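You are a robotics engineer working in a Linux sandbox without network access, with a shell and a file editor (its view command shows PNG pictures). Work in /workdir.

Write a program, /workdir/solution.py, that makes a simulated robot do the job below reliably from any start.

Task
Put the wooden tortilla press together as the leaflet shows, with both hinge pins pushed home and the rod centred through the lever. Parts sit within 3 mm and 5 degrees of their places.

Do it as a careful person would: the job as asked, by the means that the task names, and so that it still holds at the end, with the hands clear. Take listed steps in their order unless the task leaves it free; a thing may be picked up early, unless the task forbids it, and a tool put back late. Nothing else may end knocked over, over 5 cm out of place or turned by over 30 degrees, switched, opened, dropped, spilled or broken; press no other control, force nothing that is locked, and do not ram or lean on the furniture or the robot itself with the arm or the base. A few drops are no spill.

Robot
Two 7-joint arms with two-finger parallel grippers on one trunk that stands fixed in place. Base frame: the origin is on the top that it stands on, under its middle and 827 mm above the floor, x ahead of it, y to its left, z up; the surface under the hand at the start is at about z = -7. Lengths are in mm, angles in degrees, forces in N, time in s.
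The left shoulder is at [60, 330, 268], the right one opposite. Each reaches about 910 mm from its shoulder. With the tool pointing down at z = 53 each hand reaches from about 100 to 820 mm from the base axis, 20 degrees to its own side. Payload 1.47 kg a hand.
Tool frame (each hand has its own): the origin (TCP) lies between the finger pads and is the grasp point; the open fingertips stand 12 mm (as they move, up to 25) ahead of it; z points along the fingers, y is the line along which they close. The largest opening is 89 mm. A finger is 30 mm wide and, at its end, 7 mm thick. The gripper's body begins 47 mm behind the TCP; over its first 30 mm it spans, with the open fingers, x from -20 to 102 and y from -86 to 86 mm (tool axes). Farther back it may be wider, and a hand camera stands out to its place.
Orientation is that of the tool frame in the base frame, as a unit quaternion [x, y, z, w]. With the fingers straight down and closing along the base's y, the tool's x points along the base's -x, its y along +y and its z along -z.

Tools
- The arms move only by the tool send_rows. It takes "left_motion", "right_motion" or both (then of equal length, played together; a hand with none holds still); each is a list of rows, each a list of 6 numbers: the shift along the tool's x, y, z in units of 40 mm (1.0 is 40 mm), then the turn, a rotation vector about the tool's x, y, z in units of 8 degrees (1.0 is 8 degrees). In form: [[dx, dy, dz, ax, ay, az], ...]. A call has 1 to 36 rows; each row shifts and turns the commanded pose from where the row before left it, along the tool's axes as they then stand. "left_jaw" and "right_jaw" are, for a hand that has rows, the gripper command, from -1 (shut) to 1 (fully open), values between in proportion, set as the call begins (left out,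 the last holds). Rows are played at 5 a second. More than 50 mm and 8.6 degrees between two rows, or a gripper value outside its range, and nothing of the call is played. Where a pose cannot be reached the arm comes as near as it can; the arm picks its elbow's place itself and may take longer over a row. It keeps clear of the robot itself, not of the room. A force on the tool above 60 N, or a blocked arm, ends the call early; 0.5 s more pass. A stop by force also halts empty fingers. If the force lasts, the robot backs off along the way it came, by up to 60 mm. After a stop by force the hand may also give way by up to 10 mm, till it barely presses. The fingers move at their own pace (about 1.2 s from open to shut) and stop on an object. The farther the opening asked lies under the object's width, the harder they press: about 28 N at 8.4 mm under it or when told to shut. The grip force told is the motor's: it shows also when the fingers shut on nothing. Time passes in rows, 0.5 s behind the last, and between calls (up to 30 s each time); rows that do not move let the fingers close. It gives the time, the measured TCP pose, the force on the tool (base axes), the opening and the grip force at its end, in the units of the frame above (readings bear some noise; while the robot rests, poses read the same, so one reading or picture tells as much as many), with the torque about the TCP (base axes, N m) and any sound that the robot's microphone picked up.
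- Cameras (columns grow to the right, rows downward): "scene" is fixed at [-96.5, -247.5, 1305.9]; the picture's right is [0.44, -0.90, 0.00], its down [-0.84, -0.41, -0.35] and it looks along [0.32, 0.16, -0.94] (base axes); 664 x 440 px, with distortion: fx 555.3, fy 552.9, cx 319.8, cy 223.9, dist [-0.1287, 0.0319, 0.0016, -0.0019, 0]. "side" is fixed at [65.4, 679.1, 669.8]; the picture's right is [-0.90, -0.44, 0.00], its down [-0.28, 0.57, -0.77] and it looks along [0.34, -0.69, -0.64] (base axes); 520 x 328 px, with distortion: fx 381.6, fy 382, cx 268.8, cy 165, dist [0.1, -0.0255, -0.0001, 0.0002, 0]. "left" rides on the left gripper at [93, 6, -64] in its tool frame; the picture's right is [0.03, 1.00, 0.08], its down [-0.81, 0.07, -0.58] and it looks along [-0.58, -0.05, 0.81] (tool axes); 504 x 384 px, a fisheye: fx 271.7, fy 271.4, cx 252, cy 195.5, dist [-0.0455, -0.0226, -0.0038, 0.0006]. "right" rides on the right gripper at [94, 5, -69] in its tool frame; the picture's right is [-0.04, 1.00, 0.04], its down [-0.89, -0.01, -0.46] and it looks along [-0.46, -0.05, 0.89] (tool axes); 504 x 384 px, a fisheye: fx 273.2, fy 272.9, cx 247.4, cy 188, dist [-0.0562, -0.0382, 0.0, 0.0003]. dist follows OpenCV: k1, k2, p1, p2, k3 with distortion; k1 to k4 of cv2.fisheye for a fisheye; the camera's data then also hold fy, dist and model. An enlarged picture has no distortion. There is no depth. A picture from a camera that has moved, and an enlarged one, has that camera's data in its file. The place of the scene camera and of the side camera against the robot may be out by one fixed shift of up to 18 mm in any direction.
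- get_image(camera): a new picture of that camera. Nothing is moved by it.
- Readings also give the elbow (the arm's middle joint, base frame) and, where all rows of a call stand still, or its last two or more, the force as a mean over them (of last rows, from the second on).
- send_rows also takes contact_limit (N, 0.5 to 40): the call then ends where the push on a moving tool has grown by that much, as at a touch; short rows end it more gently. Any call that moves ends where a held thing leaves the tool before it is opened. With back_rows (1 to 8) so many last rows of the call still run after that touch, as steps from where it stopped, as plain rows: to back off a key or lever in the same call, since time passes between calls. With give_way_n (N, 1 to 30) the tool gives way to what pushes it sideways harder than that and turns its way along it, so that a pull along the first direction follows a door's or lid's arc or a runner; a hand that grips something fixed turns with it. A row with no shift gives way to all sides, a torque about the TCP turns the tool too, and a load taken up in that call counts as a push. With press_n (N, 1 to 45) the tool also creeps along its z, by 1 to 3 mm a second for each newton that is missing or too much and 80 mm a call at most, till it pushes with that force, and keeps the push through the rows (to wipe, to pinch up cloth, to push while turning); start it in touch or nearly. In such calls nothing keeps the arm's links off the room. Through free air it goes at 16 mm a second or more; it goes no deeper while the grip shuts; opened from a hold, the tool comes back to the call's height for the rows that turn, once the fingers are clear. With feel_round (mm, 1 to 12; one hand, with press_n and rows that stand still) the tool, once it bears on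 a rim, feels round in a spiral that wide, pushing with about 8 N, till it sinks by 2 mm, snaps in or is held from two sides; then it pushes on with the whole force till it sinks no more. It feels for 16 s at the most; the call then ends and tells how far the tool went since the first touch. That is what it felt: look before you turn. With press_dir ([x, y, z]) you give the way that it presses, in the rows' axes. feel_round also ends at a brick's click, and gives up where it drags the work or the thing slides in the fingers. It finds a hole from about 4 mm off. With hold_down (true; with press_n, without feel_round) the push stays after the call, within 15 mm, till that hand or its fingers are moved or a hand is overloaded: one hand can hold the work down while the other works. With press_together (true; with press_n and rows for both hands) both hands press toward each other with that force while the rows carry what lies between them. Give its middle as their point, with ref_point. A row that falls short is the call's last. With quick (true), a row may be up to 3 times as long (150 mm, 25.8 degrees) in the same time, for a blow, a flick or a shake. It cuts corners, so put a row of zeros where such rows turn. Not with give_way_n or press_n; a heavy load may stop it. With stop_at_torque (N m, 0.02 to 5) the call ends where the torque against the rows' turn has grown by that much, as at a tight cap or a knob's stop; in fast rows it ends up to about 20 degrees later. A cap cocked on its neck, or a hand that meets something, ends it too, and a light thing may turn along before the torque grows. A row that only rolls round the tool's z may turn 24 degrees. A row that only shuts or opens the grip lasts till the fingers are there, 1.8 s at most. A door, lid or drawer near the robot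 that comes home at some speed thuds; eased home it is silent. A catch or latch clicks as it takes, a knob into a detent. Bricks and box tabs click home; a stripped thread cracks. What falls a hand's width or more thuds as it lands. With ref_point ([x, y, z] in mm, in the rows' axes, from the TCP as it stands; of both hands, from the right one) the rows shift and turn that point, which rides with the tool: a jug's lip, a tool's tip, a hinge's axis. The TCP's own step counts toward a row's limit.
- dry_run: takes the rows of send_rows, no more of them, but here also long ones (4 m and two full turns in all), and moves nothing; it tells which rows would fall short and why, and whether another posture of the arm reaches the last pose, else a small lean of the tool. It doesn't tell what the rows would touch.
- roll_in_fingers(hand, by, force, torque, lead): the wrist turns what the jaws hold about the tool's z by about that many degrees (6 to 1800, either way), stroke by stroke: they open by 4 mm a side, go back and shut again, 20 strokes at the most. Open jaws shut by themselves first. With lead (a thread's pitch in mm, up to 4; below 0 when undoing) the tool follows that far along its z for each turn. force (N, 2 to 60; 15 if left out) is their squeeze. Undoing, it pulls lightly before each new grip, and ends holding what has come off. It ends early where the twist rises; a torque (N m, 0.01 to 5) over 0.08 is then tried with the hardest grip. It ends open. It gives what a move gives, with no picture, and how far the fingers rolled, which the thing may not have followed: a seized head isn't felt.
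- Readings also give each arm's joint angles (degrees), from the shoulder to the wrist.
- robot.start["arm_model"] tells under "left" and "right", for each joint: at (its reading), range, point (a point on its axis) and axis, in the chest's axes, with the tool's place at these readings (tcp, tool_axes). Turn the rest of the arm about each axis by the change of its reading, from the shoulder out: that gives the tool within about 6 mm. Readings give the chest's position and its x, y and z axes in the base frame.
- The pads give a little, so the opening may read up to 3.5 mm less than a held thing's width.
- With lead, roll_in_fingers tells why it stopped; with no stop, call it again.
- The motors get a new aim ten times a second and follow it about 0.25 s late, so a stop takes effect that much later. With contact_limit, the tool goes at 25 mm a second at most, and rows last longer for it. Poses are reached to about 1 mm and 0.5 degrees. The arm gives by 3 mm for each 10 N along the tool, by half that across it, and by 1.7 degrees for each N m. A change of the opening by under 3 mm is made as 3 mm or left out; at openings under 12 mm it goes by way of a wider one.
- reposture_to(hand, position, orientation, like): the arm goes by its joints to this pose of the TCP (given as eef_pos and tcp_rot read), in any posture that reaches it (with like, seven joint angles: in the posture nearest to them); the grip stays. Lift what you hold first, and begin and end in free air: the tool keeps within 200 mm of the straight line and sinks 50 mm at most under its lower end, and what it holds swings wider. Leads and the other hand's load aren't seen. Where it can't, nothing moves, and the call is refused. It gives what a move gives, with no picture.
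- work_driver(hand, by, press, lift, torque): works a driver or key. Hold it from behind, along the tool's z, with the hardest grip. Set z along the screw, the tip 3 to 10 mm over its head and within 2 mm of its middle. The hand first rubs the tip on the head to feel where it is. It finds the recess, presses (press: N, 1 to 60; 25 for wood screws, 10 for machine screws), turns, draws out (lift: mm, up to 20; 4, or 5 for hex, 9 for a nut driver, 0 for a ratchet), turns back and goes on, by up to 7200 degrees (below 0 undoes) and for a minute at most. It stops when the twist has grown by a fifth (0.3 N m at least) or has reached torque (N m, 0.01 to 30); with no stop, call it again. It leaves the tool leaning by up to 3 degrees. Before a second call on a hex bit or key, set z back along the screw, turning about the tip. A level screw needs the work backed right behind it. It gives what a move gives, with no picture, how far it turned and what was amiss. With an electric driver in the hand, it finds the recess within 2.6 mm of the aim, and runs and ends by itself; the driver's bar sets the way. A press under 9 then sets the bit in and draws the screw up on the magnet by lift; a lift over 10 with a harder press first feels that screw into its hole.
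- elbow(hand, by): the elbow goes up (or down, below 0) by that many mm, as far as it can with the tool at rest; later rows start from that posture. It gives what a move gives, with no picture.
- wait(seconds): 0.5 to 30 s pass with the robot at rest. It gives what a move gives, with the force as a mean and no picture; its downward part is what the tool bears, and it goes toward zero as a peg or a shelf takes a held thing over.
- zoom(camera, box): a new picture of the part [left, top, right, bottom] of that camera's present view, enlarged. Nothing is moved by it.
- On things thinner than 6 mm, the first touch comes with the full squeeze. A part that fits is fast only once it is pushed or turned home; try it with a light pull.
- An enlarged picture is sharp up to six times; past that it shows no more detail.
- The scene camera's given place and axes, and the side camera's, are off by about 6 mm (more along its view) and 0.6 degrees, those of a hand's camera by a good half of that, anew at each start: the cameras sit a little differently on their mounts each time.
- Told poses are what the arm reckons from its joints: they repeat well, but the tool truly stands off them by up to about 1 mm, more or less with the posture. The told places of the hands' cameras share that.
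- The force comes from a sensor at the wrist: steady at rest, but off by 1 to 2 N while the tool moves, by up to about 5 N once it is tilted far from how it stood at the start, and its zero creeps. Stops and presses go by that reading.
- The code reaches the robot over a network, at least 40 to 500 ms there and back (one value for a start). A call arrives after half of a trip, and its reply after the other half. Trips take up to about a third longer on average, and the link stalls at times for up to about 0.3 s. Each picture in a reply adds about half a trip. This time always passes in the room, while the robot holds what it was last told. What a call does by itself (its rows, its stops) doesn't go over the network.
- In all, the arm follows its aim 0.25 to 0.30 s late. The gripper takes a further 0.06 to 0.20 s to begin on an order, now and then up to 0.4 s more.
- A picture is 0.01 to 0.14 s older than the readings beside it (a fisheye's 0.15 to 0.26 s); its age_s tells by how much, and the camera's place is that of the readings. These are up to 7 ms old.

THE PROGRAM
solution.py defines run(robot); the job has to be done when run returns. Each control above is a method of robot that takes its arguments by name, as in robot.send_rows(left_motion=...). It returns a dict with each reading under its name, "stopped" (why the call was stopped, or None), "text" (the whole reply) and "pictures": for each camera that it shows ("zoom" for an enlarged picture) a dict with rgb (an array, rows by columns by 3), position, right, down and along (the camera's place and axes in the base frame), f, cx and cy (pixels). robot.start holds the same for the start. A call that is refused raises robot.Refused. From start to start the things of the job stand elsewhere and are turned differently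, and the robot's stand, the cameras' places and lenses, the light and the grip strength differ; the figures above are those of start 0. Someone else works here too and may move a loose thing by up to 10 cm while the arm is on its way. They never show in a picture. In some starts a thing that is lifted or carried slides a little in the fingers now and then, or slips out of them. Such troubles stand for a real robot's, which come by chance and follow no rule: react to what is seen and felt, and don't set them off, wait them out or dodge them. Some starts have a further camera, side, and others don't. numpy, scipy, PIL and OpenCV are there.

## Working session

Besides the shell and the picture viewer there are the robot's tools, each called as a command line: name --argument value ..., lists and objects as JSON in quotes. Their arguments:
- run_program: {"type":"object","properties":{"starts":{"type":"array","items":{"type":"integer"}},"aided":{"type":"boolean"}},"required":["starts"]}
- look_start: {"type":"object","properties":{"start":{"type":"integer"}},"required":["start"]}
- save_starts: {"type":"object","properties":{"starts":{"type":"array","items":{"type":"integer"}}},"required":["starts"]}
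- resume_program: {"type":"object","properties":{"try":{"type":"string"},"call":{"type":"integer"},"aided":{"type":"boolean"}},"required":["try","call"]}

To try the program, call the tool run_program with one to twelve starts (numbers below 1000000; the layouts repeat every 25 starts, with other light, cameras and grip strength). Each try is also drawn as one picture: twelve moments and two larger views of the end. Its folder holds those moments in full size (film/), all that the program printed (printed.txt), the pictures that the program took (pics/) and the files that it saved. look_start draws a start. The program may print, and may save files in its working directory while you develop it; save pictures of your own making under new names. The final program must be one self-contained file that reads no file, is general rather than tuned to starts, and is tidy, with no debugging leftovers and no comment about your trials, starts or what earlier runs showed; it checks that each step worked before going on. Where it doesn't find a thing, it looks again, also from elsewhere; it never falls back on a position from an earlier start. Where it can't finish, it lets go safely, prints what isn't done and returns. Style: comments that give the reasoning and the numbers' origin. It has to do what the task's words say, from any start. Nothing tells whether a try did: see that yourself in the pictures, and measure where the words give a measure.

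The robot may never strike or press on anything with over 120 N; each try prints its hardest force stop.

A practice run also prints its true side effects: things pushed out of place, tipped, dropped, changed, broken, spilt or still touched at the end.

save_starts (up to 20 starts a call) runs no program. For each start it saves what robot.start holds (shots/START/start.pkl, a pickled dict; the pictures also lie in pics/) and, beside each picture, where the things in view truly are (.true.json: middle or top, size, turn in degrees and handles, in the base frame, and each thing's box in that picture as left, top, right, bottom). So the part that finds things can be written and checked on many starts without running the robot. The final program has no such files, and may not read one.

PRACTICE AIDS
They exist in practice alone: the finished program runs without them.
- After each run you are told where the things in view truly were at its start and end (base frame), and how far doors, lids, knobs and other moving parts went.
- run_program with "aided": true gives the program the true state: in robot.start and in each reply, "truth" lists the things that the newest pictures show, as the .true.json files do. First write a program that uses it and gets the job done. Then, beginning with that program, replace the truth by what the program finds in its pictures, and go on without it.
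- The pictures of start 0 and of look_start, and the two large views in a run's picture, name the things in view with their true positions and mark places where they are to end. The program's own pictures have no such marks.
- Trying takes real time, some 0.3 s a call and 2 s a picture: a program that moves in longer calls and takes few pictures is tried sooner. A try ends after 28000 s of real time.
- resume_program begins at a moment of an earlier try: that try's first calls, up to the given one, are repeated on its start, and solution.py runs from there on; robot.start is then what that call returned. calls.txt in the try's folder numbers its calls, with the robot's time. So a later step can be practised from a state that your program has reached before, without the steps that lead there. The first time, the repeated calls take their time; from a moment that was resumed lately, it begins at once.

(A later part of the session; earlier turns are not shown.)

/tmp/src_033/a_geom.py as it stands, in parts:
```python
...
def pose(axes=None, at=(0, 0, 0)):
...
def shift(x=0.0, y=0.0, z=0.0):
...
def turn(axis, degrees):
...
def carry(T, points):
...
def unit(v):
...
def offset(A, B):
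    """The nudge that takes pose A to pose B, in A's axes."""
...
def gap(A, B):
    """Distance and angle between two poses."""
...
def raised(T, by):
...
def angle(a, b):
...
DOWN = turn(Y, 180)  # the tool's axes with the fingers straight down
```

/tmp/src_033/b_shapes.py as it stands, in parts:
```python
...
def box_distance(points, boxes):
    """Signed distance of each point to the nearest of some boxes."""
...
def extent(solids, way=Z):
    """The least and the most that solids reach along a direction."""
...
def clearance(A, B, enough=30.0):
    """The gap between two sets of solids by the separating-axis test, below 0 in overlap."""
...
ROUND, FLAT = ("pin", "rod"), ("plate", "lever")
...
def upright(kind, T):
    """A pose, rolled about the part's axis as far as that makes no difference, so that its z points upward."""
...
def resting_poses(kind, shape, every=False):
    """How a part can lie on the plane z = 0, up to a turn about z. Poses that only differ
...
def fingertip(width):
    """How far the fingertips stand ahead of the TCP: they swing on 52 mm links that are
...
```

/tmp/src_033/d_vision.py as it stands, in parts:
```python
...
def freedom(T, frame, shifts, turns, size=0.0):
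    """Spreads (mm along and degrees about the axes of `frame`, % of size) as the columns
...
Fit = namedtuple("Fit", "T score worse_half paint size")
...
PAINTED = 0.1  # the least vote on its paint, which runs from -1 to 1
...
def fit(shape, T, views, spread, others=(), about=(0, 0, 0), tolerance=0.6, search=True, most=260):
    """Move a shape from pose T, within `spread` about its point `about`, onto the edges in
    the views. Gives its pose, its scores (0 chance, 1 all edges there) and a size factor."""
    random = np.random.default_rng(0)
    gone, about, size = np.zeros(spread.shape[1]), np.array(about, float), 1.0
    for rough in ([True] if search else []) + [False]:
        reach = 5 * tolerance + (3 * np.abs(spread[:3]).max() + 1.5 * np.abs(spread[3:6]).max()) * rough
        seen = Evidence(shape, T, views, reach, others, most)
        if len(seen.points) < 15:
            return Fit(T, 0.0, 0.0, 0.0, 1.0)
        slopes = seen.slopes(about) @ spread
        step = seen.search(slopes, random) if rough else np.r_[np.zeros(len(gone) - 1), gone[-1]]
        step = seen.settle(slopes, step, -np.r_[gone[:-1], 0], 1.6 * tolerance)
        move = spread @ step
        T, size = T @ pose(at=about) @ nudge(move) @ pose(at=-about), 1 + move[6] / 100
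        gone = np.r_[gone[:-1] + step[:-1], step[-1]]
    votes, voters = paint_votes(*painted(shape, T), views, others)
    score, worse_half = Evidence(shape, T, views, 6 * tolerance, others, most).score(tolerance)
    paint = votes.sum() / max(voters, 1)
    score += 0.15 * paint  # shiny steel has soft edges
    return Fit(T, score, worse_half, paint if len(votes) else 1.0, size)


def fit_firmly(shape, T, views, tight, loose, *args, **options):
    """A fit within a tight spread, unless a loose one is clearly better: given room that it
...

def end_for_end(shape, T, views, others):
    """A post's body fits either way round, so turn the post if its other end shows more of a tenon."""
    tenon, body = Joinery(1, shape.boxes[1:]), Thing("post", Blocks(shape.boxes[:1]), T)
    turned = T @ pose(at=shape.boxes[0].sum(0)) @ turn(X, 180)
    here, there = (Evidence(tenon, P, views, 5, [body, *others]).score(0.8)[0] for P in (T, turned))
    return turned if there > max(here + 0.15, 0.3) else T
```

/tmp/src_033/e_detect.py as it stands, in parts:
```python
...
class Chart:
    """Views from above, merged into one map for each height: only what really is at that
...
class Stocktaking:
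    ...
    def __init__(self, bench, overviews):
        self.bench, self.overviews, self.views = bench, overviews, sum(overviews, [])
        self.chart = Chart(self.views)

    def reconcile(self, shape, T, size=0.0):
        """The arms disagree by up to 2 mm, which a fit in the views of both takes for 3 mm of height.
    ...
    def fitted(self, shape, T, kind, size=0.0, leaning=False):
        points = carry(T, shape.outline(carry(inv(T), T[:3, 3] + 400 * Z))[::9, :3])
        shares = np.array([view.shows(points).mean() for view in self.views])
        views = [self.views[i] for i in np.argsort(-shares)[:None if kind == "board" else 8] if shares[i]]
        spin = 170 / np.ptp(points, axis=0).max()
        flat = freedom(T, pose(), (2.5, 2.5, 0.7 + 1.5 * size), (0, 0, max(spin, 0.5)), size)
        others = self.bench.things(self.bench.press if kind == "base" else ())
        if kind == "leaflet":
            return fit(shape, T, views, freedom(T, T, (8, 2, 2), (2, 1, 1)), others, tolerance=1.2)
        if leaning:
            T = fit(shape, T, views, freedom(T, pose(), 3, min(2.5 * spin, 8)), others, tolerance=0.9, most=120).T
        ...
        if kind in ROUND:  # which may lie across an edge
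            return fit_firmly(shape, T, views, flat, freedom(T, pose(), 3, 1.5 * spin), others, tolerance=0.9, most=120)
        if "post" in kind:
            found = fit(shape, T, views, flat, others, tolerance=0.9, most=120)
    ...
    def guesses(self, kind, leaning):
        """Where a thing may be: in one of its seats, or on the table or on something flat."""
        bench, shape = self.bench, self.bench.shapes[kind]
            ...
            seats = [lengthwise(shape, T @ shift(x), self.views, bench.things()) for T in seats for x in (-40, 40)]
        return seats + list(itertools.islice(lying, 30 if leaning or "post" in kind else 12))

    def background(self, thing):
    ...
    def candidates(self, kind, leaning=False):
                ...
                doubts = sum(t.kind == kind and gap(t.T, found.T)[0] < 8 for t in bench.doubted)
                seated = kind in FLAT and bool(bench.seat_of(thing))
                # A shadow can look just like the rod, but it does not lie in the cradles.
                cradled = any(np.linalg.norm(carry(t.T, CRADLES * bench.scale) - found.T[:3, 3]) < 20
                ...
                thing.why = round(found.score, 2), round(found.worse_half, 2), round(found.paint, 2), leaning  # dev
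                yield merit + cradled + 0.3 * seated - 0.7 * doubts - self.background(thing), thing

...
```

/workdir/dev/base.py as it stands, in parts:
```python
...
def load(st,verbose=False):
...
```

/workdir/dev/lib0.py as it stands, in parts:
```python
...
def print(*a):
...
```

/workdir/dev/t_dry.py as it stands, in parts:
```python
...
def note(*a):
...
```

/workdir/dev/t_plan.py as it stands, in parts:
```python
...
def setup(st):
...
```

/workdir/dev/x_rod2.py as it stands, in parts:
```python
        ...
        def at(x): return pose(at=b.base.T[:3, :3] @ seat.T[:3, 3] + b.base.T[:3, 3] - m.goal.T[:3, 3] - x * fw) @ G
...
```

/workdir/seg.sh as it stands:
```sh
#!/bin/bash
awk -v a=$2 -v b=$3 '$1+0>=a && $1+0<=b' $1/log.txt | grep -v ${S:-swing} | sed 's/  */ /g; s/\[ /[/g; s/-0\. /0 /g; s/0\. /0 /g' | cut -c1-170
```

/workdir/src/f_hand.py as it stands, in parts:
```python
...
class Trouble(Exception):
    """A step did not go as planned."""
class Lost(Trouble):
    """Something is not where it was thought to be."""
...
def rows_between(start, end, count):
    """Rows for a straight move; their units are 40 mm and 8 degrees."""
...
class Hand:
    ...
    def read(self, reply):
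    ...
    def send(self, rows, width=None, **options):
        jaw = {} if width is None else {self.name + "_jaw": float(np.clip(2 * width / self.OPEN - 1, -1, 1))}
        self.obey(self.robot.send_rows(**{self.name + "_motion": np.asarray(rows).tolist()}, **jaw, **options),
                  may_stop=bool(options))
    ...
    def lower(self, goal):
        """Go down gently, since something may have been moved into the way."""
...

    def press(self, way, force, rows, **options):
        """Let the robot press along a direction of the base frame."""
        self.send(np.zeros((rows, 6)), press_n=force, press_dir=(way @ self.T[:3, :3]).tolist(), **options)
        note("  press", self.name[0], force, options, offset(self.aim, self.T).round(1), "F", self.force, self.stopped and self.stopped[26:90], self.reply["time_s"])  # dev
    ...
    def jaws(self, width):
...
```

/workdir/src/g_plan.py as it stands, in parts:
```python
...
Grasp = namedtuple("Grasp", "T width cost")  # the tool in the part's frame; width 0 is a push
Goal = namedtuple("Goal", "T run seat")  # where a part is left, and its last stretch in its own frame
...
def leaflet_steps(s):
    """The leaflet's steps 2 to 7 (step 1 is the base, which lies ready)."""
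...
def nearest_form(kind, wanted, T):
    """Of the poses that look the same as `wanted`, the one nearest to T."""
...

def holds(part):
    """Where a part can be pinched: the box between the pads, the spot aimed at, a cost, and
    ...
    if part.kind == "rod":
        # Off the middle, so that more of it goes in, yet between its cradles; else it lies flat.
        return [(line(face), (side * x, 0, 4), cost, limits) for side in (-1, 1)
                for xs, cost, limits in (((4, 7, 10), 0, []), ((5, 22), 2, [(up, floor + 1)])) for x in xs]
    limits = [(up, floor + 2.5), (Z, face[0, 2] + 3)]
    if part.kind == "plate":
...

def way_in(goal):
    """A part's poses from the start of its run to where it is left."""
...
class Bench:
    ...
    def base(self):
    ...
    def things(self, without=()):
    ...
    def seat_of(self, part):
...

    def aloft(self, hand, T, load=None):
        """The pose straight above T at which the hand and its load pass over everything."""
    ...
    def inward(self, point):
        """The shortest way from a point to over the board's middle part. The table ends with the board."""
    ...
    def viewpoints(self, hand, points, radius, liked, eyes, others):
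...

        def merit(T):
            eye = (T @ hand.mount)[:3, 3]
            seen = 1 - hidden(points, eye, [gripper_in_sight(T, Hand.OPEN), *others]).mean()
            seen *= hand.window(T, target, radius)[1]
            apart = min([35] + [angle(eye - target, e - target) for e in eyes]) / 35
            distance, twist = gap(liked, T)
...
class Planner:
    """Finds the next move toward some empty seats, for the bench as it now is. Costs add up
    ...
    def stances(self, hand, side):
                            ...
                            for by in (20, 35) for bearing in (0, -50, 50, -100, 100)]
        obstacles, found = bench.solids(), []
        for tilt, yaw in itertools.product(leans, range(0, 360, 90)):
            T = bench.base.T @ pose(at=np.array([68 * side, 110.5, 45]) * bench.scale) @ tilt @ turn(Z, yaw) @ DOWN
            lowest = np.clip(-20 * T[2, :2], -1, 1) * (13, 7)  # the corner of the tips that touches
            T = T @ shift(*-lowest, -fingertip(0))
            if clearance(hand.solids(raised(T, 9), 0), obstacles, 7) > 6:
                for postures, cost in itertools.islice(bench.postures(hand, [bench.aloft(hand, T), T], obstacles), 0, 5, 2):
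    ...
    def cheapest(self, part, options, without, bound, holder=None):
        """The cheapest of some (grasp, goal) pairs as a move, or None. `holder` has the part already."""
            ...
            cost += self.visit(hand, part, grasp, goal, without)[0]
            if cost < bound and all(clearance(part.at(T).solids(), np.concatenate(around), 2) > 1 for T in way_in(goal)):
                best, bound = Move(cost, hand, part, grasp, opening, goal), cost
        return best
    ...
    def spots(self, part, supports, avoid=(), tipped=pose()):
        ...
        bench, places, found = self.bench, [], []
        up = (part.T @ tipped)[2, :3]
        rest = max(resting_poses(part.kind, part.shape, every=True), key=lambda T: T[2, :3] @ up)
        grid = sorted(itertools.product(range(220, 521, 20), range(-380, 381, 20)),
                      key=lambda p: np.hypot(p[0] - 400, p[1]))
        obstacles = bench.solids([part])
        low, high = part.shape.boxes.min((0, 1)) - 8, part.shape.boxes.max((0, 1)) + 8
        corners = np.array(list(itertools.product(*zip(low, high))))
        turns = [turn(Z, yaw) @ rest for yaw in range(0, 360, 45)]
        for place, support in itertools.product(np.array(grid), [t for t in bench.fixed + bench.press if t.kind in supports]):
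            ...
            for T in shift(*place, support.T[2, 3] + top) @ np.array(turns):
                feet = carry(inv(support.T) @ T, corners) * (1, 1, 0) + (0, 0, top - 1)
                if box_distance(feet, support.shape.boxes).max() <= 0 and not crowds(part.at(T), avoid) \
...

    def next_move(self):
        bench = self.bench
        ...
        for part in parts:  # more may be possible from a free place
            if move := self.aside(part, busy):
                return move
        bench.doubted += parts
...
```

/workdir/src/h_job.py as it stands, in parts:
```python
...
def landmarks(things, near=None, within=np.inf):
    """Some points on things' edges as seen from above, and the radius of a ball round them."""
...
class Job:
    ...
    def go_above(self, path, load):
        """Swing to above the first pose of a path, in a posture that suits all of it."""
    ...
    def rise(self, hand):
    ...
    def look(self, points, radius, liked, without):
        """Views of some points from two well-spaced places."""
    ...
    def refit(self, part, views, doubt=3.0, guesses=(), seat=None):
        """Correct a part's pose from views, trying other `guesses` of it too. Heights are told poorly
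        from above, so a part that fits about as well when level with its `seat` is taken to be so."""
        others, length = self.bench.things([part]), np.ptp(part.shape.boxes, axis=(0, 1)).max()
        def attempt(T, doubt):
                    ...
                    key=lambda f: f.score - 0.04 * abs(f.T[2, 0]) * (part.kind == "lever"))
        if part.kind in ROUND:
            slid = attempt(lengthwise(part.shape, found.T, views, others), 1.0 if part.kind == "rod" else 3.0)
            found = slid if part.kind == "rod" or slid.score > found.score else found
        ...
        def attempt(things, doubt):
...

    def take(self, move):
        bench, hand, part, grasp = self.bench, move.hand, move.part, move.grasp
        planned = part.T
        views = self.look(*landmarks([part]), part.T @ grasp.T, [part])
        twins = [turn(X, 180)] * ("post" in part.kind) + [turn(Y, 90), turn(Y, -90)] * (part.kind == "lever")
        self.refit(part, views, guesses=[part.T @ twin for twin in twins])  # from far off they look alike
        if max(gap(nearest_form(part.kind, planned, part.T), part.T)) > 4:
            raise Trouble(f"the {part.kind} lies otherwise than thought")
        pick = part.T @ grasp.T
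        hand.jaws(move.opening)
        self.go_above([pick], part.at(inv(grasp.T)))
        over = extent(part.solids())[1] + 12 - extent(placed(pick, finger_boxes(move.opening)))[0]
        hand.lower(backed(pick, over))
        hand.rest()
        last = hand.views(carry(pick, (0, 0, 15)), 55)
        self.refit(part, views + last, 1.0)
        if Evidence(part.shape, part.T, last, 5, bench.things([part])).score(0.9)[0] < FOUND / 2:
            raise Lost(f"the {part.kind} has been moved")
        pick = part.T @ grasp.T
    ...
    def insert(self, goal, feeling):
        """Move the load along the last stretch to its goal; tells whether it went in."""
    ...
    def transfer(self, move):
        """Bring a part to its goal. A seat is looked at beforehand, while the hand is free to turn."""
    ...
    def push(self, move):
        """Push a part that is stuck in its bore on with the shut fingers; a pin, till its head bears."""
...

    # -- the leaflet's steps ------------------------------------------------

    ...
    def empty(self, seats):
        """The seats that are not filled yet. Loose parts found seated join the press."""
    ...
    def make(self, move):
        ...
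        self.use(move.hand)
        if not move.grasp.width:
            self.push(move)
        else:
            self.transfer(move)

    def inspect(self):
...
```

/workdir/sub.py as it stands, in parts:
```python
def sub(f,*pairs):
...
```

```bash
cd /workdir && cat dev/x_rod2.py; ls runs/033_start57/pics/*.true.json 2>/dev/null | head; python - <<'EOF'
import json
d=json.load(open('/workdir/runs/033_start57/pics/744_scene.json'));print(list(d))
d=json.load(open('/workdir/shots/7/pics/000_scene.true.json'));print(list(d));print(d['things'][:3])
EOF
S='-E swing|pic' ./seg.sh runs/033_start57 1015 1036; S='-E swing|pic' ./seg.sh runs/033_start57 1195 1313 | grep -v -E "short|pin|plate" | tail -52
```

```text
_make = Job.make; _first = []
def _make2(j, m):
    if m.part.kind == 'rod' and m.grasp.width and m.goal.seat: _first[:] = [m, _first[1] if _first else m.part.T]
    if m.part.kind == 'lever' and m.goal.seat: j.lever_move = m
    _make(j, m)
Job.make = _make2
_work = Job.work
def _work2(j):
    b = j.bench
    for dy in (1.2, -1.2, None):
        _work(j); _judge(j.robot); note('TRIAL END', dict(j.moves), dict(j.setbacks))
        if dy is None: return
        m, home = _first; h = m.hand; j.use(h)
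        rod, = [t for t in b.press if t.kind == 'rod']; seat = b.seat_of(rod)
        fw = m.goal.T[:3, :3] @ unit(m.goal.run); G = m.goal.T @ m.grasp.T
        def at(x): return pose(at=b.base.T[:3, :3] @ seat.T[:3, 3] + b.base.T[:3, 3] - m.goal.T[:3, 3] - x * fw) @ G
        m0 = (carry(b.base.T, seat.T[:3, 3]) - m.goal.T[:3, 3]) @ fw
        b.press.remove(rod); h.jaws(22); j.go_above([at(m0), at(m0 + 44)], None); h.glide(at(m0), 25)
        h.jaws(0); h.glide(at(m0 + 30), 10); h.jaws(18); h.glide(at(m0), 20)
        h.jaws(0); h.glide(at(2 * m0 - 30), 10); h.jaws(18); h.glide(at(m0), 20)
        h.jaws(0); h.glide(at(92), 10)
        h.load, h.load_width, j.held = rod.at(inv(m.grasp.T)), h.width, rod; j.rise(h)
        j.set_down(Goal(nearest_form('rod', home, m.part_T if hasattr(m, 'part_T') else _lay[0]), -10 * home[2, :3], None)); j.unseen = None
        lever, = [t for t in b.press if t.kind == 'lever']; seat = b.seat_of(lever); b.press.remove(lever); b.loose.append(lever)
        j.check(lever); mv = Planner(b, [seat]).next_move()
        _make(j, mv._replace(goal=mv.goal._replace(T=mv.goal.T @ shift(y=dy)))); j.check(lever)
        b.loose.remove(lever); b.press.append(lever); note('TRIAL lever', dy, b.from_seat(lever, seat))
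        j.moves.clear(); j.setbacks.clear(); j.setbacks['base'] = 0
_lay = [None]; _take = Job.take
def _take2(j, m):
    _take(j, m)
    if m.part.kind == 'rod': _lay[0] = m.part.T
Job.take = _take2
Job.work = _work2
['position', 'right', 'down', 'along', 'f', 'cx', 'cy', 'fy', 'dist', 'model', 'age_s']
['time_s', 'things']
[{'name': 'press base', 'centre': [335.0, -31.0, 19.0], 'size': [179.0, 268.0, 30.0], 'yaw': -95.0, 'tilt': 0, 'foot_top_z': [4.0, 34.0], 'box': [264, 169, 409, 314]}, {'name': 'short hinge post', 'centre': [492.0, -119.0, 28.0], 'size': [24.0, 34.0, 48.0], 'yaw': 0.0, 'tilt': 0, 'foot_top_z': [4.0, 51.0], 'box': [349, 307, 371, 329]}, {'name': 'tall lever post', 'centre': [495.0, -45.0, 49.0], 'size': [20.0, 34.0, 91.0], 'yaw': -171.0, 'tilt': 0, 'foot_top_z': [4.0, 95.0], 'box': [378, 277, 399, 304]}]
1015 glide l [-0.1 0 4. 0 0 0 ] err [-0.12 -0.15 -0.25 0.13 -0.03 -0.03] F [0.5 -0.7 -0.9] w 22.8 None 770.6
1019 glide l [0 0 10 0 0 -0.] err [-0.33 -0.24 0.05 0.13 -0.03 -0.03] F [0.3 -1. -1.4] w 22.8 None 774.6
1024 glide l [0 0 23.8 0 0 0 ] err [0.14 0.42 -2.23 0.13 -0.03 -0.03] F [0.4 -0.5 0.5] w 22.8 nd): the force on the tool changed by as muc 778.4
1025 jaws 32.8 32.8 0.0 [0.8 -1. -0.2] 779.4
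1026 glide l [0 0 -35. 0 0 -0.] err [-0.02 -0.16 -0.2 0.13 -0.03 -0.03] F [0.5 -1.1 -0.8] w 32.8 None 780.6
1026 glide l [0 0 -12.8 0 0 0 ] err [-0.19 0.16 0.68 0.13 -0.03 0.08] F [0.7 -0.6 -0.8] w 32.8 None 781.4
1030 jaws 89.0 88.8 0.1 [0.7 -0.4 -0.4] 785.5
1033 jaws 89.0 88.8 0.0 [0 -0.7 -0.5] 789.2
1035 refit press 2 0.69 [-0.1 0.46 -0.18 0 0 0.1 ]
1035 base alone 0.87 [-0.7 0 -0.43 0 0 0.27]
1036 level 1.0 [1.45 -2.19 0 0 0 -0.27] free 1.04 [1.55 -0.91 1.11 -0.03 0.12 -0.39]
1036 refit lever 2 1.0 1.0 [0.28 -1.85 -0.84 0.03 -0.13 0.07]
1036 SEEN lever [2.63 0 0.27]
1036 MOVE lever left 0.47 [331.39 -33.29 106.28] -> [333.7 -32.03 88.91] True lean 0 0 [0 0 17.37] [0 1. -0.] 38.816
1242 SEEN finally lever [2.99 0 0.71]
1242 level 0.65 [-1.11 -0.79 -0.11 0 0.17 -0.57] free 0.62 [-1.5 -0.93 0.02 0 0.16 -0.67]
1242 refit rod 4 0.65 0.68 [0.09 -0.32 0.01 0 0.02 -0.05]
1242 SEEN finally rod [1.81 0.11 0.59]
1242 MOVE lever left 0.98 [333.93 -28.91 107.23] -> [332.59 -31.59 89.86] True lean 0 0 [0 0 17.37] [0 -1. -0.] 38.816
1248 jaws 89.0 88.4 0.0 [1.1 -1. -0.4] 973.2
1251 jaws 89.0 88.4 0.1 [0.7 -1.1 -0.2] 975.9
1253 refit press 2 0.69 [-1.39 0.63 -0.62 0 0 -0.07]
1253 base alone 0.82 [0.39 0.21 0.72 0 0 0.08]
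1255 jaws 89.0 88.4 0.0 [0.7 -0.7 -0.5] 979.6
1259 jaws 89.0 88.4 0.1 [0.5 -0.7 -0.6] 983.2
1261 refit lever 2 0.82 0.96 [-0.59 -1.74 -0.28 0 0 0.37]
1263 jaws 38.8 38.7 0.1 [0.7 -0.6 -0.6] 987.5
1266 glide l [0 0 20.5 0 0 0 ] err [0.64 0.06 0.45 -0.11 0.12 0.21] F [0.8 -1. -0.1] w 38.7 None 990.7
1268 refit lever 3 0.85 0.96 [-0.33 -0.13 0.33 0 0 0.07]
1269 glide l [0.1 0.3 6.7 0 0 -0.1] err [0.62 -0.28 0.08 -0.11 0.12 0.28] F [0.7 -0.9 -0.3] w 38.7 None 993.0
1270 glide l [0 0 23. 0 0 0.] err [0.42 -0.17 -0.21 -0.12 0.01 -0.18] F [0.4 -0.5 -0.2] w 38.7 None 994.6
1272 jaws 0 22.8 27.6 [0.4 -0.5 0 ] 996.0
1274 glide l [-1. -2.8 0 0 0 1.2] err [-0.28 -0.52 0.14 -0.11 -0.01 0.16] F [0.8 -0.9 -0.2] w 22.8 None 997.5
1275 jaws 32.8 32.8 0.2 [1. -0.7 -0.5] 998.5
1276 glide l [0 0 -35. 0 0 -0.] err [0.05 -0.24 0.04 0 -0.01 0.16] F [0.5 -0.6 -0.5] w 32.8 None 999.5
1277 glide l [0 0 -11.9 0 0 0 ] err [0.5 0.42 -0.03 0 -0.01 0.28] F [0.8 -0.8 -0.2] w 32.8 None 1000.3
1280 jaws 89.0 88.4 0.1 [0.7 -0.7 -0.1] 1004.4
1284 jaws 89.0 88.4 0.0 [0.9 -0.9 -0.6] 1008.0
1286 refit press 2 0.66 [-0.42 0.64 -1.8 0 0 -0.15]
1287 base alone 0.94 [0.2 -0.31 0.71 0 0 -0.11]
1288 level 0.85 [0.58 0.78 0 0 0 0.25] free 0.85 [0.54 0.4 0.68 0 0.12 0.27]
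1288 refit lever 2 0.85 1.0 [-0.13 0.82 -0.95 -0.01 -0.11 0.15]
1288 SEEN lever [0.97 0 0.25]
1290 jaws 89.0 88.4 0.1 [0.5 -0.9 -0.3] 1011.6
1294 jaws 89.0 88.4 0.0 [0 -1.3 -0.4] 1014.7
1299 jaws 89.0 88.4 0.1 [0.2 -0.9 -0.1] 1018.5
1302 jaws 89.0 88.4 0.1 [0.5 -0.9 -0.6] 1022.4
1305 refit press 4 0.59 [-0.37 -0.3 0.88 0 0 0.17]
1306 base alone 0.7 [0.34 0.58 -0.64 0 0 0.04]
1306 level 0.67 [0.93 -0.18 0 0 0 0.04] free 0.83 [0.91 -0.51 1.24 0.53 1.01 -0.2 ]
1307 level 0.71 [-1.39 1.06 0 0 0 0.69] free 0.7 [-1.47 1.02 -0.15 -0.01 0.07 0.7 ]
1309 level 0.55 [0.33 0.39 0 0 0 -0.37] free 0.6 [0.59 0.29 0.48 -0.03 0.04 -0.54]
1310 level 0.87 [0.45 0.74 0 0 0 -0.18] free 0.92 [0.5 0.89 -0.2 0 -0.01 0.13]
1311 level 1.0 [2.02 0.07 0 0 0 -0.27] free 1.13 [2.25 0.13 -0.14 0 -0.52 -0.25]
1312 level 0.72 [0.03 -0.42 0 0 0 0.12] free 0.73 [0.07 -0.38 0.32 0.02 0.01 -0.04]
1312 refit tall post 4 0.72 1.0 [-0.01 -1.2 0 0 0 0.43]
1312 SEEN finally tall post [0.42 0 0.12]
1312 level 0.75 [0.3 -0.38 0 0 0 0.05] free 0.77 [0.04 -0.44 0.89 0.01 -0.03 0.19]
1312 refit tall post 4 0.75 1.0 [-0.01 -0.41 0 0 0 -0.06]
1312 SEEN finally tall post [0.49 0 0.05]
1313 level 0.61 [1.03 -0.31 0.11 0 0.01 -0.82] free 0.6 [1. -0.34 0.18 0 0.17 -0.86]
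1313 refit rod 4 0.61 1.0 [-0.42 0.47 0.22 0 -0.16 -0.26]
1313 SEEN finally rod [1.26 0.11 0.82]
1313 level 0.68 [0.31 0.21 0 0 0 -0.1 ] free 0.79 [0.13 -0.06 1.01 0 -0.01 -0.04]
1313 refit lever 4 0.79 0.59 [-0.45 -0.83 1.01 0 -0.01 -0.29]
1313 SEEN finally lever [0.14 1.01 0.04]
```

```bash
cd /workdir && cat src/a_geom.py | sed -n 1,88p; cat build.py; cat dev/t_plan.py | head -30; cat dev/t_dry.py
```

```text
import contextlib
import functools
import itertools
from collections import Counter, namedtuple

import cv2
import numpy as np
from numpy.linalg import inv
from scipy.ndimage import gaussian_filter1d, maximum_filter1d
from scipy.optimize import least_squares
from scipy.spatial.distance import cdist
from scipy.spatial.transform import Rotation

HANDS = ("left", "right")
X, Y, Z = np.eye(3)


# ---------------------------------------------------------------------------
# Poses: 4x4 matrices, lengths in mm, angles in degrees
# ---------------------------------------------------------------------------

def pose(axes=None, at=(0, 0, 0)):
    T = np.eye(4)
    if axes is not None:
        T[:3, :3] = axes
    T[:3, 3] = at
    return T


def shift(x=0.0, y=0.0, z=0.0):
    return pose(at=(x, y, z))


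def turn(axis, degrees):
    return pose(Rotation.from_rotvec(np.asarray(axis) * np.radians(degrees)).as_matrix())


def nudge(step):
    """The pose of a shift (3 numbers) with a rotation vector in degrees (3 more)."""
    return pose(Rotation.from_rotvec(np.radians(step[3:6])).as_matrix(), step[:3])


def carry(T, points):
    return np.asarray(points, float) @ T[:3, :3].T + T[:3, 3]


def unit(v):
    return v / np.maximum(np.linalg.norm(v, axis=-1, keepdims=True), 1e-9)


def offset(A, B):
    """The nudge that takes pose A to pose B, in A's axes."""
    D = inv(A) @ B
    return np.r_[D[:3, 3], np.degrees(Rotation.from_matrix(D[:3, :3]).as_rotvec())]


def gap(A, B):
    """Distance and angle between two poses."""
    d = offset(A, B)
    return np.linalg.norm(d[:3]), np.linalg.norm(d[3:])


def raised(T, by):
    return shift(z=by) @ T


def backed(T, by):
    """A tool pose drawn back as steeply upward as the plane of its pads allows."""
    _, y, z = T[:3, :3].T
    return pose(at=by * unit(Z - y[2] * y - y[2] ** 2 * z)) @ T


def angle(a, b):
    return np.degrees(np.arccos(np.clip(unit(a) @ unit(b), -1, 1)))


def ball(points, margin=0.0):
    """Middle and radius of a ball round some points."""
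    middle = (points.min(0) + points.max(0)) / 2
    return middle, np.linalg.norm(points - middle, axis=1).max() + margin


def lean(T):
    """How far a tool pose points away from straight down."""
    return angle(T[:3, 2], -Z)


DOWN = turn(Y, 180)  # the tool's axes with the fingers straight down
import sys,glob,re
src=''.join(open(f).read() for f in sorted(glob.glob('/workdir/src/[a-y]_*.py')))
if 'final' in sys.argv:
    src=''.join(l for l in src.splitlines(True) if not l.rstrip().endswith('# dev'))
else:
    src="import os\nos.environ['OMP_NUM_THREADS']='1';os.environ['OPENBLAS_NUM_THREADS']='1'\n"+src+open('/workdir/dev/hooks.py').read()
    for a in sys.argv[1:]: src+=open(f'/workdir/dev/{a}.py').read()
open('/workdir/solution.py','w').write(src);compile(src,'solution.py','exec');print(len(src.splitlines()),'lines')
exec(open('/workdir/dev/base.py').read())
note=lambda *a:0
class R: pass
def play(j,out=print):
    b=j.bench;ok=True
    for name,seats in leaflet_steps(b.scale).items():
        for k in range(8):
            if not j.empty(seats): break
            t=time.time();pl=Planner(b,j.empty(seats))
            try: m=pl.next_move()
            except Trouble as e:
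                ok=False;p=[p for p in b.loose if p.kind==seats[0].kind][0];out('  NONE',e,p.T[:3,3],round(time.time()-t,1));p.T=b.base.T@j.empty(seats)[0].T;continue
            out(f" {m.part.kind[:5]} {m.hand.name[0]} {m.cost:.1f} {lean(m.part.T@m.grasp.T):.0f}/{lean(m.goal.T@m.grasp.T):.0f}",'PUSH' if not m.grasp.width else '' if m.goal.seat else f'STAGE{m.goal.T[:3,3].round()}',f'{time.time()-t:.0f}s',end=';')
            m.part.T=upright(m.part.kind,m.goal.T)
    out();return ok
def setup(st):
    r=R();r.start=pickle.load(open(f'/workdir/shots/{st}/start.pkl','rb'));j=Job(r);b=j.bench
    s,tb,Th=pickle.load(open(f'/workdir/v/stock{st}.pkl','rb'));SH=make_shapes(s);b.scale,b.shapes,b.table=s,SH,tb
    for k,T in Th:
        (b.press if k=='base' else b.loose if k in KIT else b.fixed).append(Thing(k,SH[k],T))
        if k=='leaflet': b.fixed.append(Thing('stand',SH["leaflet's stand"],T))
    return j
if __name__=='__main__':
  for st in map(int,sys.argv[1:]):
    print('start',st,end=':');play(setup(st))
exec(open('/workdir/dev/t_plan.py').read().split("if __name__")[0])
import traceback
LOG=[]
def note(*a):
    if a and isinstance(a[0],str) and any(k in a[0] for k in os.environ.get('SHOW','TROUBLE NOWAY route').split()): print('   ',*a,flush=True)
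    LOG.append(a)
show=lambda *a:0
class V:
    def __init__(s,T): s.T=T
class Ev:
    def __init__(s,*a): pass
    def score(s,*a): return 1,1
Evidence=Ev; lengthwise=lambda shape,T,*a:T
def _swing(h,q): h.q=np.array(q); h.T=h.aim=h.arm.tool_at(q); h.swings=getattr(h,'swings',0)+1
def _glide(h,goal,speed=0,width=None,**o):
    for T in [h.T@nudge(offset(h.T,goal)*k/3) for k in (1,2,3)]: (h.q,),_=h.arm.toward(h.q[None],T,10)
    h.T=h.aim=goal; h.stopped=None
    if width is not None: h.width=width
def _jaws(h,w): h.width=getattr(h,'expect',0) if w==0 else w; h.expect=0 if w==0 else getattr(h,'expect',0)
Hand.swing=_swing;Hand.glide=_glide;Hand.jaws=_jaws;Hand.rest=lambda h:0;Hand.reaches=lambda h,p:True
Hand.views=lambda h,p,r:[V(h.T@h.mount)]
def _drive(h,g,m): h.glide(g); return 0
Hand.drive=_drive
Hand.press=lambda h,way,f,*a,**o: h.glide(raised(h.aim,-8 if f>5 else 8))
Job.refit=Job.refit_press=Job.glance=lambda *a,**k:0
Job.refit_load=lambda j:True
def _survey(j):
    for h in j.hands: h.calibrated=True
    aside=next(j.asides)
    n=[len(j.overview(h,aside)) for h in (j.hand,j.bench.other(j.hand))]
    if min(n)<9: print('    overview',n)
    j.lost,j.unseen=False,None
Job.survey=_survey
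_take=Job.take
def _take2(j,m): m.hand.expect=m.grasp.width; _take(j,m)
Job.take=_take2
_post=Route.postures;RT=[]
def _post2(r):
    t=time.time()
    try: w=_post(r);RT.append((time.time()-t,len(w)));return w
    except NoWay: RT.append((time.time()-t,0));raise
Route.postures=_post2
def dry(j):
    RT.clear();LOG.clear();t=time.time()
    try: j.work()
    except Trouble as e: print('    GAVE UP',e)
    R=np.array(RT)
    print('   undone',j.undone(),f'{time.time()-t:.0f}s routes {len(R)} {R[:,0].sum():.0f}s max {R[:,0].max():.1f}s legs',np.bincount(R[:,1].astype(int)),' '.join(f'{l[1][:2]}{l[2][0].upper()}{l[3]:.0f}{"" if l[7] else "s"}' for l in LOG if l[0]=='MOVE'),flush=True)
if __name__=='__main__':
  for st in map(int,sys.argv[1:]):
    print('start',st,flush=True);dry(setup(st))
```

```bash
cd /workdir && cat > /tmp/e1.py <<'EOF'
import sys; sys.path.insert(0,'/workdir')
from sub import *
sub('src/d_vision.py',
('''    return Fit(T, score, worse_half, paint if len(votes) else 1.0, size)
''','''    return Fit(T, score, worse_half, paint if len(votes) else 2 * PAINTED if len(shape.paint) else 1.0, size)
'''),
('''def end_for_end(''','''def crosswise(shape, found, views, others, **options):
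    """The highlight on steel and the edge of its shadow can pass for its sides. Such a fit lies
    a radius aside and misses the paint, so try from either side of it."""
    aside = 3.5 * unit(np.cross(Z, found.T[:3, 0]))
    fits = [fit(shape, pose(at=side * aside) @ found.T, views, freedom(found.T, pose(), 0.7, (0, 0, 1)), others,
                search=False, **options) for side in (-1, 1) if found.paint < PAINTED]
    return max([found] + [f for f in fits if f.paint > 0.7], key=lambda f: f.score + f.paint / 4)


def end_for_end('''))
sub('src/e_detect.py',
('''            return fit_firmly(shape, T, views, flat, freedom(T, pose(), 3, 1.5 * spin), others, tolerance=0.9, most=120)
''','''            found = fit_firmly(shape, T, views, flat, freedom(T, pose(), 3, 1.5 * spin), others, tolerance=0.9, most=120)
            return crosswise(shape, found, views, others, tolerance=0.9, most=120) if found.score > self.SEEN else found
'''),
('''        self.chart = Chart(self.views)

    def reconcile''','''        self.chart, self.before = Chart(self.views), bench.loose

    def reconcile'''),
('''        return seats + list(itertools.islice(lying, 30 if leaning or "post" in kind else 12))
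''','''        stayed = [t.T for t in self.before if t.kind == kind]
        return seats + stayed + list(itertools.islice(lying, 30 if leaning or "post" in kind else 12))
'''),
('''        """Where a thing may be: in one of its seats, or on the table or on something flat."""''',
 '''        """Where a thing may be: in one of its seats, where it was, or on the table or on something flat."""'''),
('''                seated = kind in FLAT and bool(bench.seat_of(thing))
''','''                expected = kind in FLAT and bool(bench.seat_of(thing)) \\
                    or not doubts and any(t.kind == kind and gap(t.T, found.T)[0] < 4 for t in self.before)
'''),
('0.3 * seated','0.3 * expected'))
sub('src/g_plan.py',
('''                for xs, cost, limits in (((4, 7, 10), 0, []), ((5, 22), 2, [(up, floor + 1)])) for x in xs]
''','''                for x, cost, limits in ((4, 0, []), (7, 0, []), (5, 2, flat), (22, 7, flat))]
'''),
('''        # Off the middle, so that more of it goes in, yet between its cradles; else it lies flat.
''','''        # Off the middle, so that more of it goes in, yet between its cradles; else it lies flat.
        flat = [(up, floor + 1)]
'''),
('''def way_in(goal):''','''def tips_on(T):
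    """The tool pose, turned as T is, at which the shut fingertips rest on T's origin from above."""
    lowest = np.clip(-20 * T[2, :2], -1, 1) * (13, 7)  # the corner that touches
    return T @ shift(*-lowest, -fingertip(0))


def way_in(goal):'''),
('''            T = bench.base.T @ pose(at=np.array([68 * side, 110.5, 45]) * bench.scale) @ tilt @ turn(Z, yaw) @ DOWN
            lowest = np.clip(-20 * T[2, :2], -1, 1) * (13, 7)  # the corner of the tips that touches
            T = T @ shift(*-lowest, -fingertip(0))
''','''            T = tips_on(post_top @ tilt @ turn(Z, yaw) @ DOWN)
'''),
('''        obstacles, found = bench.solids(), []
        for tilt, yaw''','''        obstacles, found = bench.solids(), []
        post_top = bench.base.T @ pose(at=np.array([68 * side, 110.5, 45]) * bench.scale)
        for tilt, yaw'''),
('''    def aloft(self, hand, T, load=None):''','''    def ground(self, points, without):
        """The height of the level top under each of some points: the table, the board, the base or the plate."""
        heights = np.full(len(points), self.table)
        for thing in self.things(without):
            if thing.kind in ("board", "base", "plate"):
                top = thing.shape.boxes[0, 1, 2]
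                feet = carry(inv(thing.T), points) * (1, 1, 0) + (0, 0, top - 1)
                over = box_distance(feet, thing.shape.boxes) <= 0
                heights[over] = np.maximum(heights[over], thing.T[2, 3] + top)
        return heights

    def laid_flat(self, part, T):
        """The pose in which a part that is at about T would lie on level ground; T itself where there is none."""
        rest = nearest_rest(part.at(T))
        spin = T @ inv(rest)
        flat = shift(*T[:2, 3]) @ turn(Z, np.degrees(np.arctan2(spin[1, 0] - spin[0, 1], spin[0, 0] + spin[1, 1]))) @ rest
        heights = self.ground(carry(flat, corners(part.shape, -3)), [part])
        room = clearance(part.at(raised(flat, heights[0] + 2)).solids(), self.solids([part]))
        return raised(flat, heights[0]) if np.ptp(heights) < 1 and room > -1.5 else T

    def aloft(self, hand, T, load=None):'''),
('''def holds(part):''','''def corners(shape, margin):
    """The corners of a box round a shape."""
    return np.array(list(itertools.product(*zip(shape.boxes.min((0, 1)) - margin, shape.boxes.max((0, 1)) + margin))))


def nearest_rest(part):
    """The resting pose with the same side up as a part has."""
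    return max(resting_poses(part.kind, part.shape, every=True), key=lambda T: T[2, :3] @ part.T[2, :3])


def holds(part):'''),
('''        up = (part.T @ tipped)[2, :3]
        rest = max(resting_poses(part.kind, part.shape, every=True), key=lambda T: T[2, :3] @ up)
''','''        rest = nearest_rest(part.at(part.T @ tipped))
'''),
('''        low, high = part.shape.boxes.min((0, 1)) - 8, part.shape.boxes.max((0, 1)) + 8
        corners = np.array(list(itertools.product(*zip(low, high))))
''','''        outline = corners(part.shape, 8)
'''),
('carry(inv(support.T) @ T, corners) * (1, 1, 0)','carry(inv(support.T) @ T, outline) * (1, 1, 0)'),
('''        def merit(T):
            eye = (T @ hand.mount)[:3, 3]''','''        # A long thing shows its height only to eyes that lie apart across it.
        _, (long, wide, _), (axis, _, _) = np.linalg.svd((points - points.mean(0)) * (1, 1, 0), full_matrices=False)
        across = np.eye(3) - (1 - np.sqrt(wide / long)) * np.outer(axis, axis)

        def merit(T):
            eye = (T @ hand.mount)[:3, 3]'''),
('''[angle(eye - target, e - target) for e in eyes]''','''[angle(across @ (eye - target), across @ (e - target)) for e in eyes]'''),
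('''    def next_move(self):''','''    def drag(self, part):
        """With the shut fingertips on its top, draw a part out from what leaves a finger no room beside it."""
        bench, solids = self.bench, part.solids()
        obstacles = bench.solids([part])
        walls = obstacles[obstacles[:, 0, 2] + np.abs(obstacles[:, 1:, 2]).sum(1) > extent(solids)[0] + 4]

        def room(run):
            return [clearance(part.at(pose(at=share * run) @ part.T).solids(), walls) for share in (0, 0.3, 1)]

        runs = sorted((carry(turn(Z, bearing), 35 * X) for bearing in range(0, 360, 20)),
                      key=lambda run: np.linalg.norm(bench.inward(part.T[:3, 3] + run)) / 2 - sum(room(run)))
        goals = [Goal(pose(at=run) @ part.T, run @ part.T[:3, :3], None) for run in runs[:3]
                 if (np.diff(room(run)) > (-1, 3)).all()]
        top = shift(*solids[0, 0, :2], extent(solids[:1])[1])
        tools = [tips_on(top @ tilt @ turn(Z, yaw) @ DOWN) for yaw in range(0, 360, 45)
                 for tilt in (pose(), *(turn(axis, 20) for axis in (X, -X, Y, -Y)))]
        return self.cheapest(part, [(Grasp(inv(part.T) @ T, 0, 0), goal) for T in tools for goal in goals], [part], 25)

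    def next_move(self):'''),
('''            if move := self.aside(part, busy):
''','''            if move := self.aside(part, busy) or not bench.seat_of(part) and self.drag(part):
'''),
('''            if cost < bound and all(clearance(part.at(T).solids(), np.concatenate(around), 2) > 1 for T in way_in(goal)):
''','''            passed = way_in(goal)[not grasp.width:]  # what is not picked up is at the start already
            if cost < bound and all(clearance(part.at(T).solids(), np.concatenate(around), 2) > 1 for T in passed):
'''),
)
sub('src/h_job.py',
('''        if part.kind in ROUND:
            slid = attempt(''','''        flat = found.T if seat else self.bench.laid_flat(part, upright(part.kind, found.T))
        if max(gap(flat, nearest_form(part.kind, found.T, flat))) > 3.5:
            level = fit(part.shape, flat, views, freedom(flat, pose(), (doubt, doubt, 0.7), (0, 0, 2)), others)
            note("  flat", round(level.score, 2), offset(flat, level.T), "free", round(found.score, 2), offset(flat, found.T))  # dev
            found = level if level.score > found.score - 0.1 else found
        if part.kind in ROUND:
            found = crosswise(part.shape, found, views, others)
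            slid = attempt('''),
('''so a part that fits about as well when level with its `seat` is taken to be so."""''',
 '''so a part that fits about as well flat on the ground, or level with its `seat`,
        is taken to lie so."""'''),
('''    def take(self, move):
        bench, hand, part, grasp = self.bench, move.hand, move.part, move.grasp
        planned = part.T
        views = self.look(*landmarks([part]), part.T @ grasp.T, [part])
''','''    def confirm(self, move):
        """Views from near by which bear out that a part lies as its move was planned."""
        part, planned = move.part, move.part.T
        views = self.look(*landmarks([part]), part.T @ move.grasp.T, [part])
'''),
('''            raise Trouble(f"the {part.kind} lies otherwise than thought")
        pick = part.T @ grasp.T
        hand.jaws(move.opening)
        self.go_above([pick], part.at(inv(grasp.T)))
''','''            raise Trouble(f"the {part.kind} lies otherwise than thought")
        return views

    def take(self, move):
        bench, hand, part, grasp = self.bench, move.hand, move.part, move.grasp
        views = self.confirm(move)
        pick = part.T @ grasp.T
        hand.jaws(move.opening)
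        self.go_above([pick], part.at(inv(grasp.T)))
        above = hand.aim
'''),
('''            hand.jaws(move.opening)
            raise Lost(f"the fingers missed''','''            hand.jaws(move.opening)
            hand.refused.append(above)
            raise Lost(f"the fingers missed'''),
('''    # -- the leaflet's steps --''','''    def drag(self, move):
        """Draw a part along under the shut fingertips, which hold better than its ground does."""
        hand, run = self.hand, move.goal.T[:3, :3] @ move.goal.run
        self.confirm(move)
        start = move.part.T @ move.grasp.T
        hand.jaws(0)
        self.go_above([start, pose(at=run) @ start], None)
        hand.lower(raised(start, 8))
        self.lost = True  # it may turn or roll on the way
        hand.press(-Z, 4, 8, run)
        self.rise(hand)

    # -- the leaflet's steps --'''),
('''        if not move.grasp.width:
            self.push(move)
        else:
            self.transfer(move)
''','''        if move.grasp.width:
            self.transfer(move)
        elif move.goal.seat:
            self.push(move)
        else:
            self.drag(move)
'''))
sub('src/f_hand.py',
('''    def press(self, way, force, rows, **options):
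        """Let the robot press along a direction of the base frame."""
        self.send(np.zeros((rows, 6)), press_n=force,''','''    def press(self, way, force, rows, run=None, **options):
        """Let the robot press along a direction of the base frame for some rows, and then all along a run."""
        rows = [[0] * 6] * rows + ([] if run is None else rows_between(self.aim, pose(at=run) @ self.aim, 14))
        self.send(rows, press_n=force,'''),
('np.asarray(rows).tolist()','np.asarray(rows, float).tolist()'))
EOF
python /tmp/e1.py && python build.py && (FIRST=1 ALL=1 python dev/t_re.py 033_start51:86 033_start51:114 & python dev/t_dry.py 1 5 9 ; wait)
```

```text
2506 lines
start 1
      route took 21
      route took 109
      route took 51
   undone {} 45s routes 113 5s max 1.3s legs [ 0 92  7 10  3  1] shR0 shL2 plR3 piL4 piL1 piL4 piL1 taR2 taR2 leR3 roL6 roL1
start 5
   undone {} 39s routes 114 3s max 0.1s legs [ 0 88 16 10] shR1 shL2 plR3 piL3 piL1 piR4 piR0 taR1 taL3 leL1 roL5 roL0
start 9
      route took 26
      route took 25
      route took 39
   undone {} 54s routes 129 4s max 0.5s legs [ 0 96 26  3  2  2] shR10s shR5 shR12s shL6 plL3 piL4 piL1 piR5 piR1 taR1 taL11s taL5 leL2 roL5 roL0
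033_start51:86 missing [] 84 s
lever 1 1.44 0.83 0.61 1.0 False [ 354.56 -122.83   14.66] [0. 0. 1.] err 0.6
lever 0 0.76 0.57 0.38 0.63 False [ 339.02 -123.71   14.6 ] [0. 0. 1.] err 16.0
rod 1 0.9 0.69 0.21 1.0 False [439.3   -0.62   7.4 ] [0. 0. 1.] err 1.1
rod 0 0.37 0.57 0.43 0.2 True [243.39 -52.56  96.02] [-0.89  0.    0.46] err 221.7
033_start51:114 missing [] 75 s
rod 1 0.82 0.62 0.22 0.97 False [439.04  -0.58   8.46] [0. 0. 1.] err 1.2
rod 0 0.11 0.44 0.11 0.5 True [440.79   3.    25.62] [-0.38 -0.    0.93] err 17.9
```

```bash
cd /workdir && ls dev | tr '\n' ' '; cat > dev/t_mc2.py <<'EOF'
exec(open('/workdir/dev/t_plan.py').read().split("if __name__")[0])
rng=np.random.default_rng(int(sys.argv[1]));t00=time.time();cnt=Counter()
def against(b,part,seat):
    c=carry(b.base.T,seat.T[:3,3])
    for _ in range(500):
        R=resting_poses(part.kind,part.shape,True);R=R[rng.integers(len(R))]
        if part.kind=='tall post' and abs(R[2,2])>.7: continue
        p=c[:2]+rng.normal(size=2)*90;T=shift(*p)@turn(Z,rng.uniform(0,360))@R
        if not(150<p[0]<650 and abs(p[1])<380): continue
        F=b.laid_flat(part,T)
        if F is T or clearance(part.at(raised(F,4)).solids(),b.solids([part]))<1: continue
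        d=carry(turn(Z,rng.uniform(0,360)),X);O=b.solids([part])
        for k in range(100):
            G=pose(at=d)@F
            if clearance(part.at(raised(G,4)).solids(),O)<0.3: return F
            if k%5==0 and b.laid_flat(part,G) is G: break
            F=G
while time.time()-t00<float(sys.argv[2]):
    st=rng.integers(12);j=setup(st);b=j.bench;steps=list(leaflet_steps(b.scale).values());k=rng.choice([0,0,2,2,3,3,4,5])
    for seats in steps[:k]:
        for s,p in zip(seats,[p for p in b.loose if p.kind==seats[0].kind]): p.T=b.base.T@s.T
        j.empty(seats)
    seats=steps[k];P=[p for p in b.loose if p.kind==seats[0].kind];i=rng.integers(len(seats))
    if len(P)>1: P[1].T=b.base.T@seats[1-i].T
    part=P[0];part.T=against(b,part,seats[i]);T0=part.T
    if T0 is None: continue
    s='';t=time.time()
    for n in range(7):
        if not j.empty(seats): break
        try: m=Planner(b,j.empty(seats)).next_move()
        except Trouble as e: s+='X';break
        s+='a' if m.part is not part else ('m' if m.goal.seat else 's') if m.grasp.width else 'p' if m.goal.seat else 'D'
        m.part.T=upright(m.part.kind,m.goal.T)
    cnt[part.kind,s]+=1
    if 'X' in s or len(s)>5: print(st,part.kind,s,T0[:3,3],T0[:2,0],T0[2,:3],round(time.time()-t),[t.kind for t in b.things([part]) if clearance(part.at(raised(T0,6)).solids(),t.solids())<4],flush=True)
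print(sorted(cnt.items()))
EOF
python dev/t_mc2.py 1 400 & python dev/t_mc2.py 2 400; wait
```

```text
aided.py ba.pkl ba0.py base.py cal.py cal1.pkl cal1.py cal2.py cal3.py collect.py dims.py fixt.py hooks.py lib0.py moment.py mvs0.py pindim.py px.py resume.json t_box.py t_cal.py t_cast.py t_col.py t_col2.py t_det.py t_det0.py t_det2.py t_det3.py t_dry.py t_hand.py t_ik.py t_odd.py t_plan.py t_re.py t_red.py t_ref.py t_rod.py t_rod51.py t_rodhand.py t_round.py t_route.py t_rows.py t_tenon.py t_why.py t_why2.py t_why3.py t_z.py v_at.py v_route.py v_scene.py v_stock.py v_survey.py v_sv.py x_col.py x_pin.py x_probe.py x_resume.py x_rod.py x_rod2.py 4 rod X [343.96 -16.89  62.95] [-0.1 -1. ] [0. 0. 1.] 24 ['plate']
3 rod X [238.    -9.98   8.41] [ 0.22 -0.98] [0. 0. 1.] 21 ['base']
2 lever DX [539.13  64.95   4.02] [1.   0.06] [0. 0. 1.] 3 ['leaflet', 'stand']
10 rod X [326.76 103.25  11.93] [ 0.98 -0.21] [0. 0. 1.] 24 ['base']
[(('lever', 'DX'), 1), (('lever', 'Dsm'), 1), (('lever', 'm'), 4), (('lever', 'sm'), 2), (('pin', 'Dm'), 2), (('pin', 'm'), 1), (('pin', 'mp'), 6), (('pin', 'sm'), 2), (('pin', 'smp'), 1), (('rod', 'X'), 2), (('rod', 'mp'), 2), (('short post', 'Dm'), 5), (('short post', 'm'), 5), (('short post', 'sm'), 5), (('tall post', 'Dm'), 6), (('tall post', 'Dsm'), 1), (('tall post', 'asm'), 1), (('tall post', 'm'), 2), (('tall post', 'sm'), 6)]
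[(('lever', 'Dm'), 1), (('lever', 'Dsm'), 1), (('lever', 'm'), 2), (('lever', 'sm'), 1), (('pin', 'Dm'), 2), (('pin', 'Dmp'), 1), (('pin', 'm'), 6), (('pin', 'mp'), 1), (('pin', 'sm'), 1), (('rod', 'Dmp'), 2), (('rod', 'X'), 1), (('rod', 'mp'), 8), (('short post', 'Dm'), 2), (('short post', 'Dsm'), 6), (('short post', 'm'), 4), (('short post', 'sm'), 5), (('tall post', 'Dsm'), 2), (('tall post', 'm'), 3), (('tall post', 'sm'), 4)]
```

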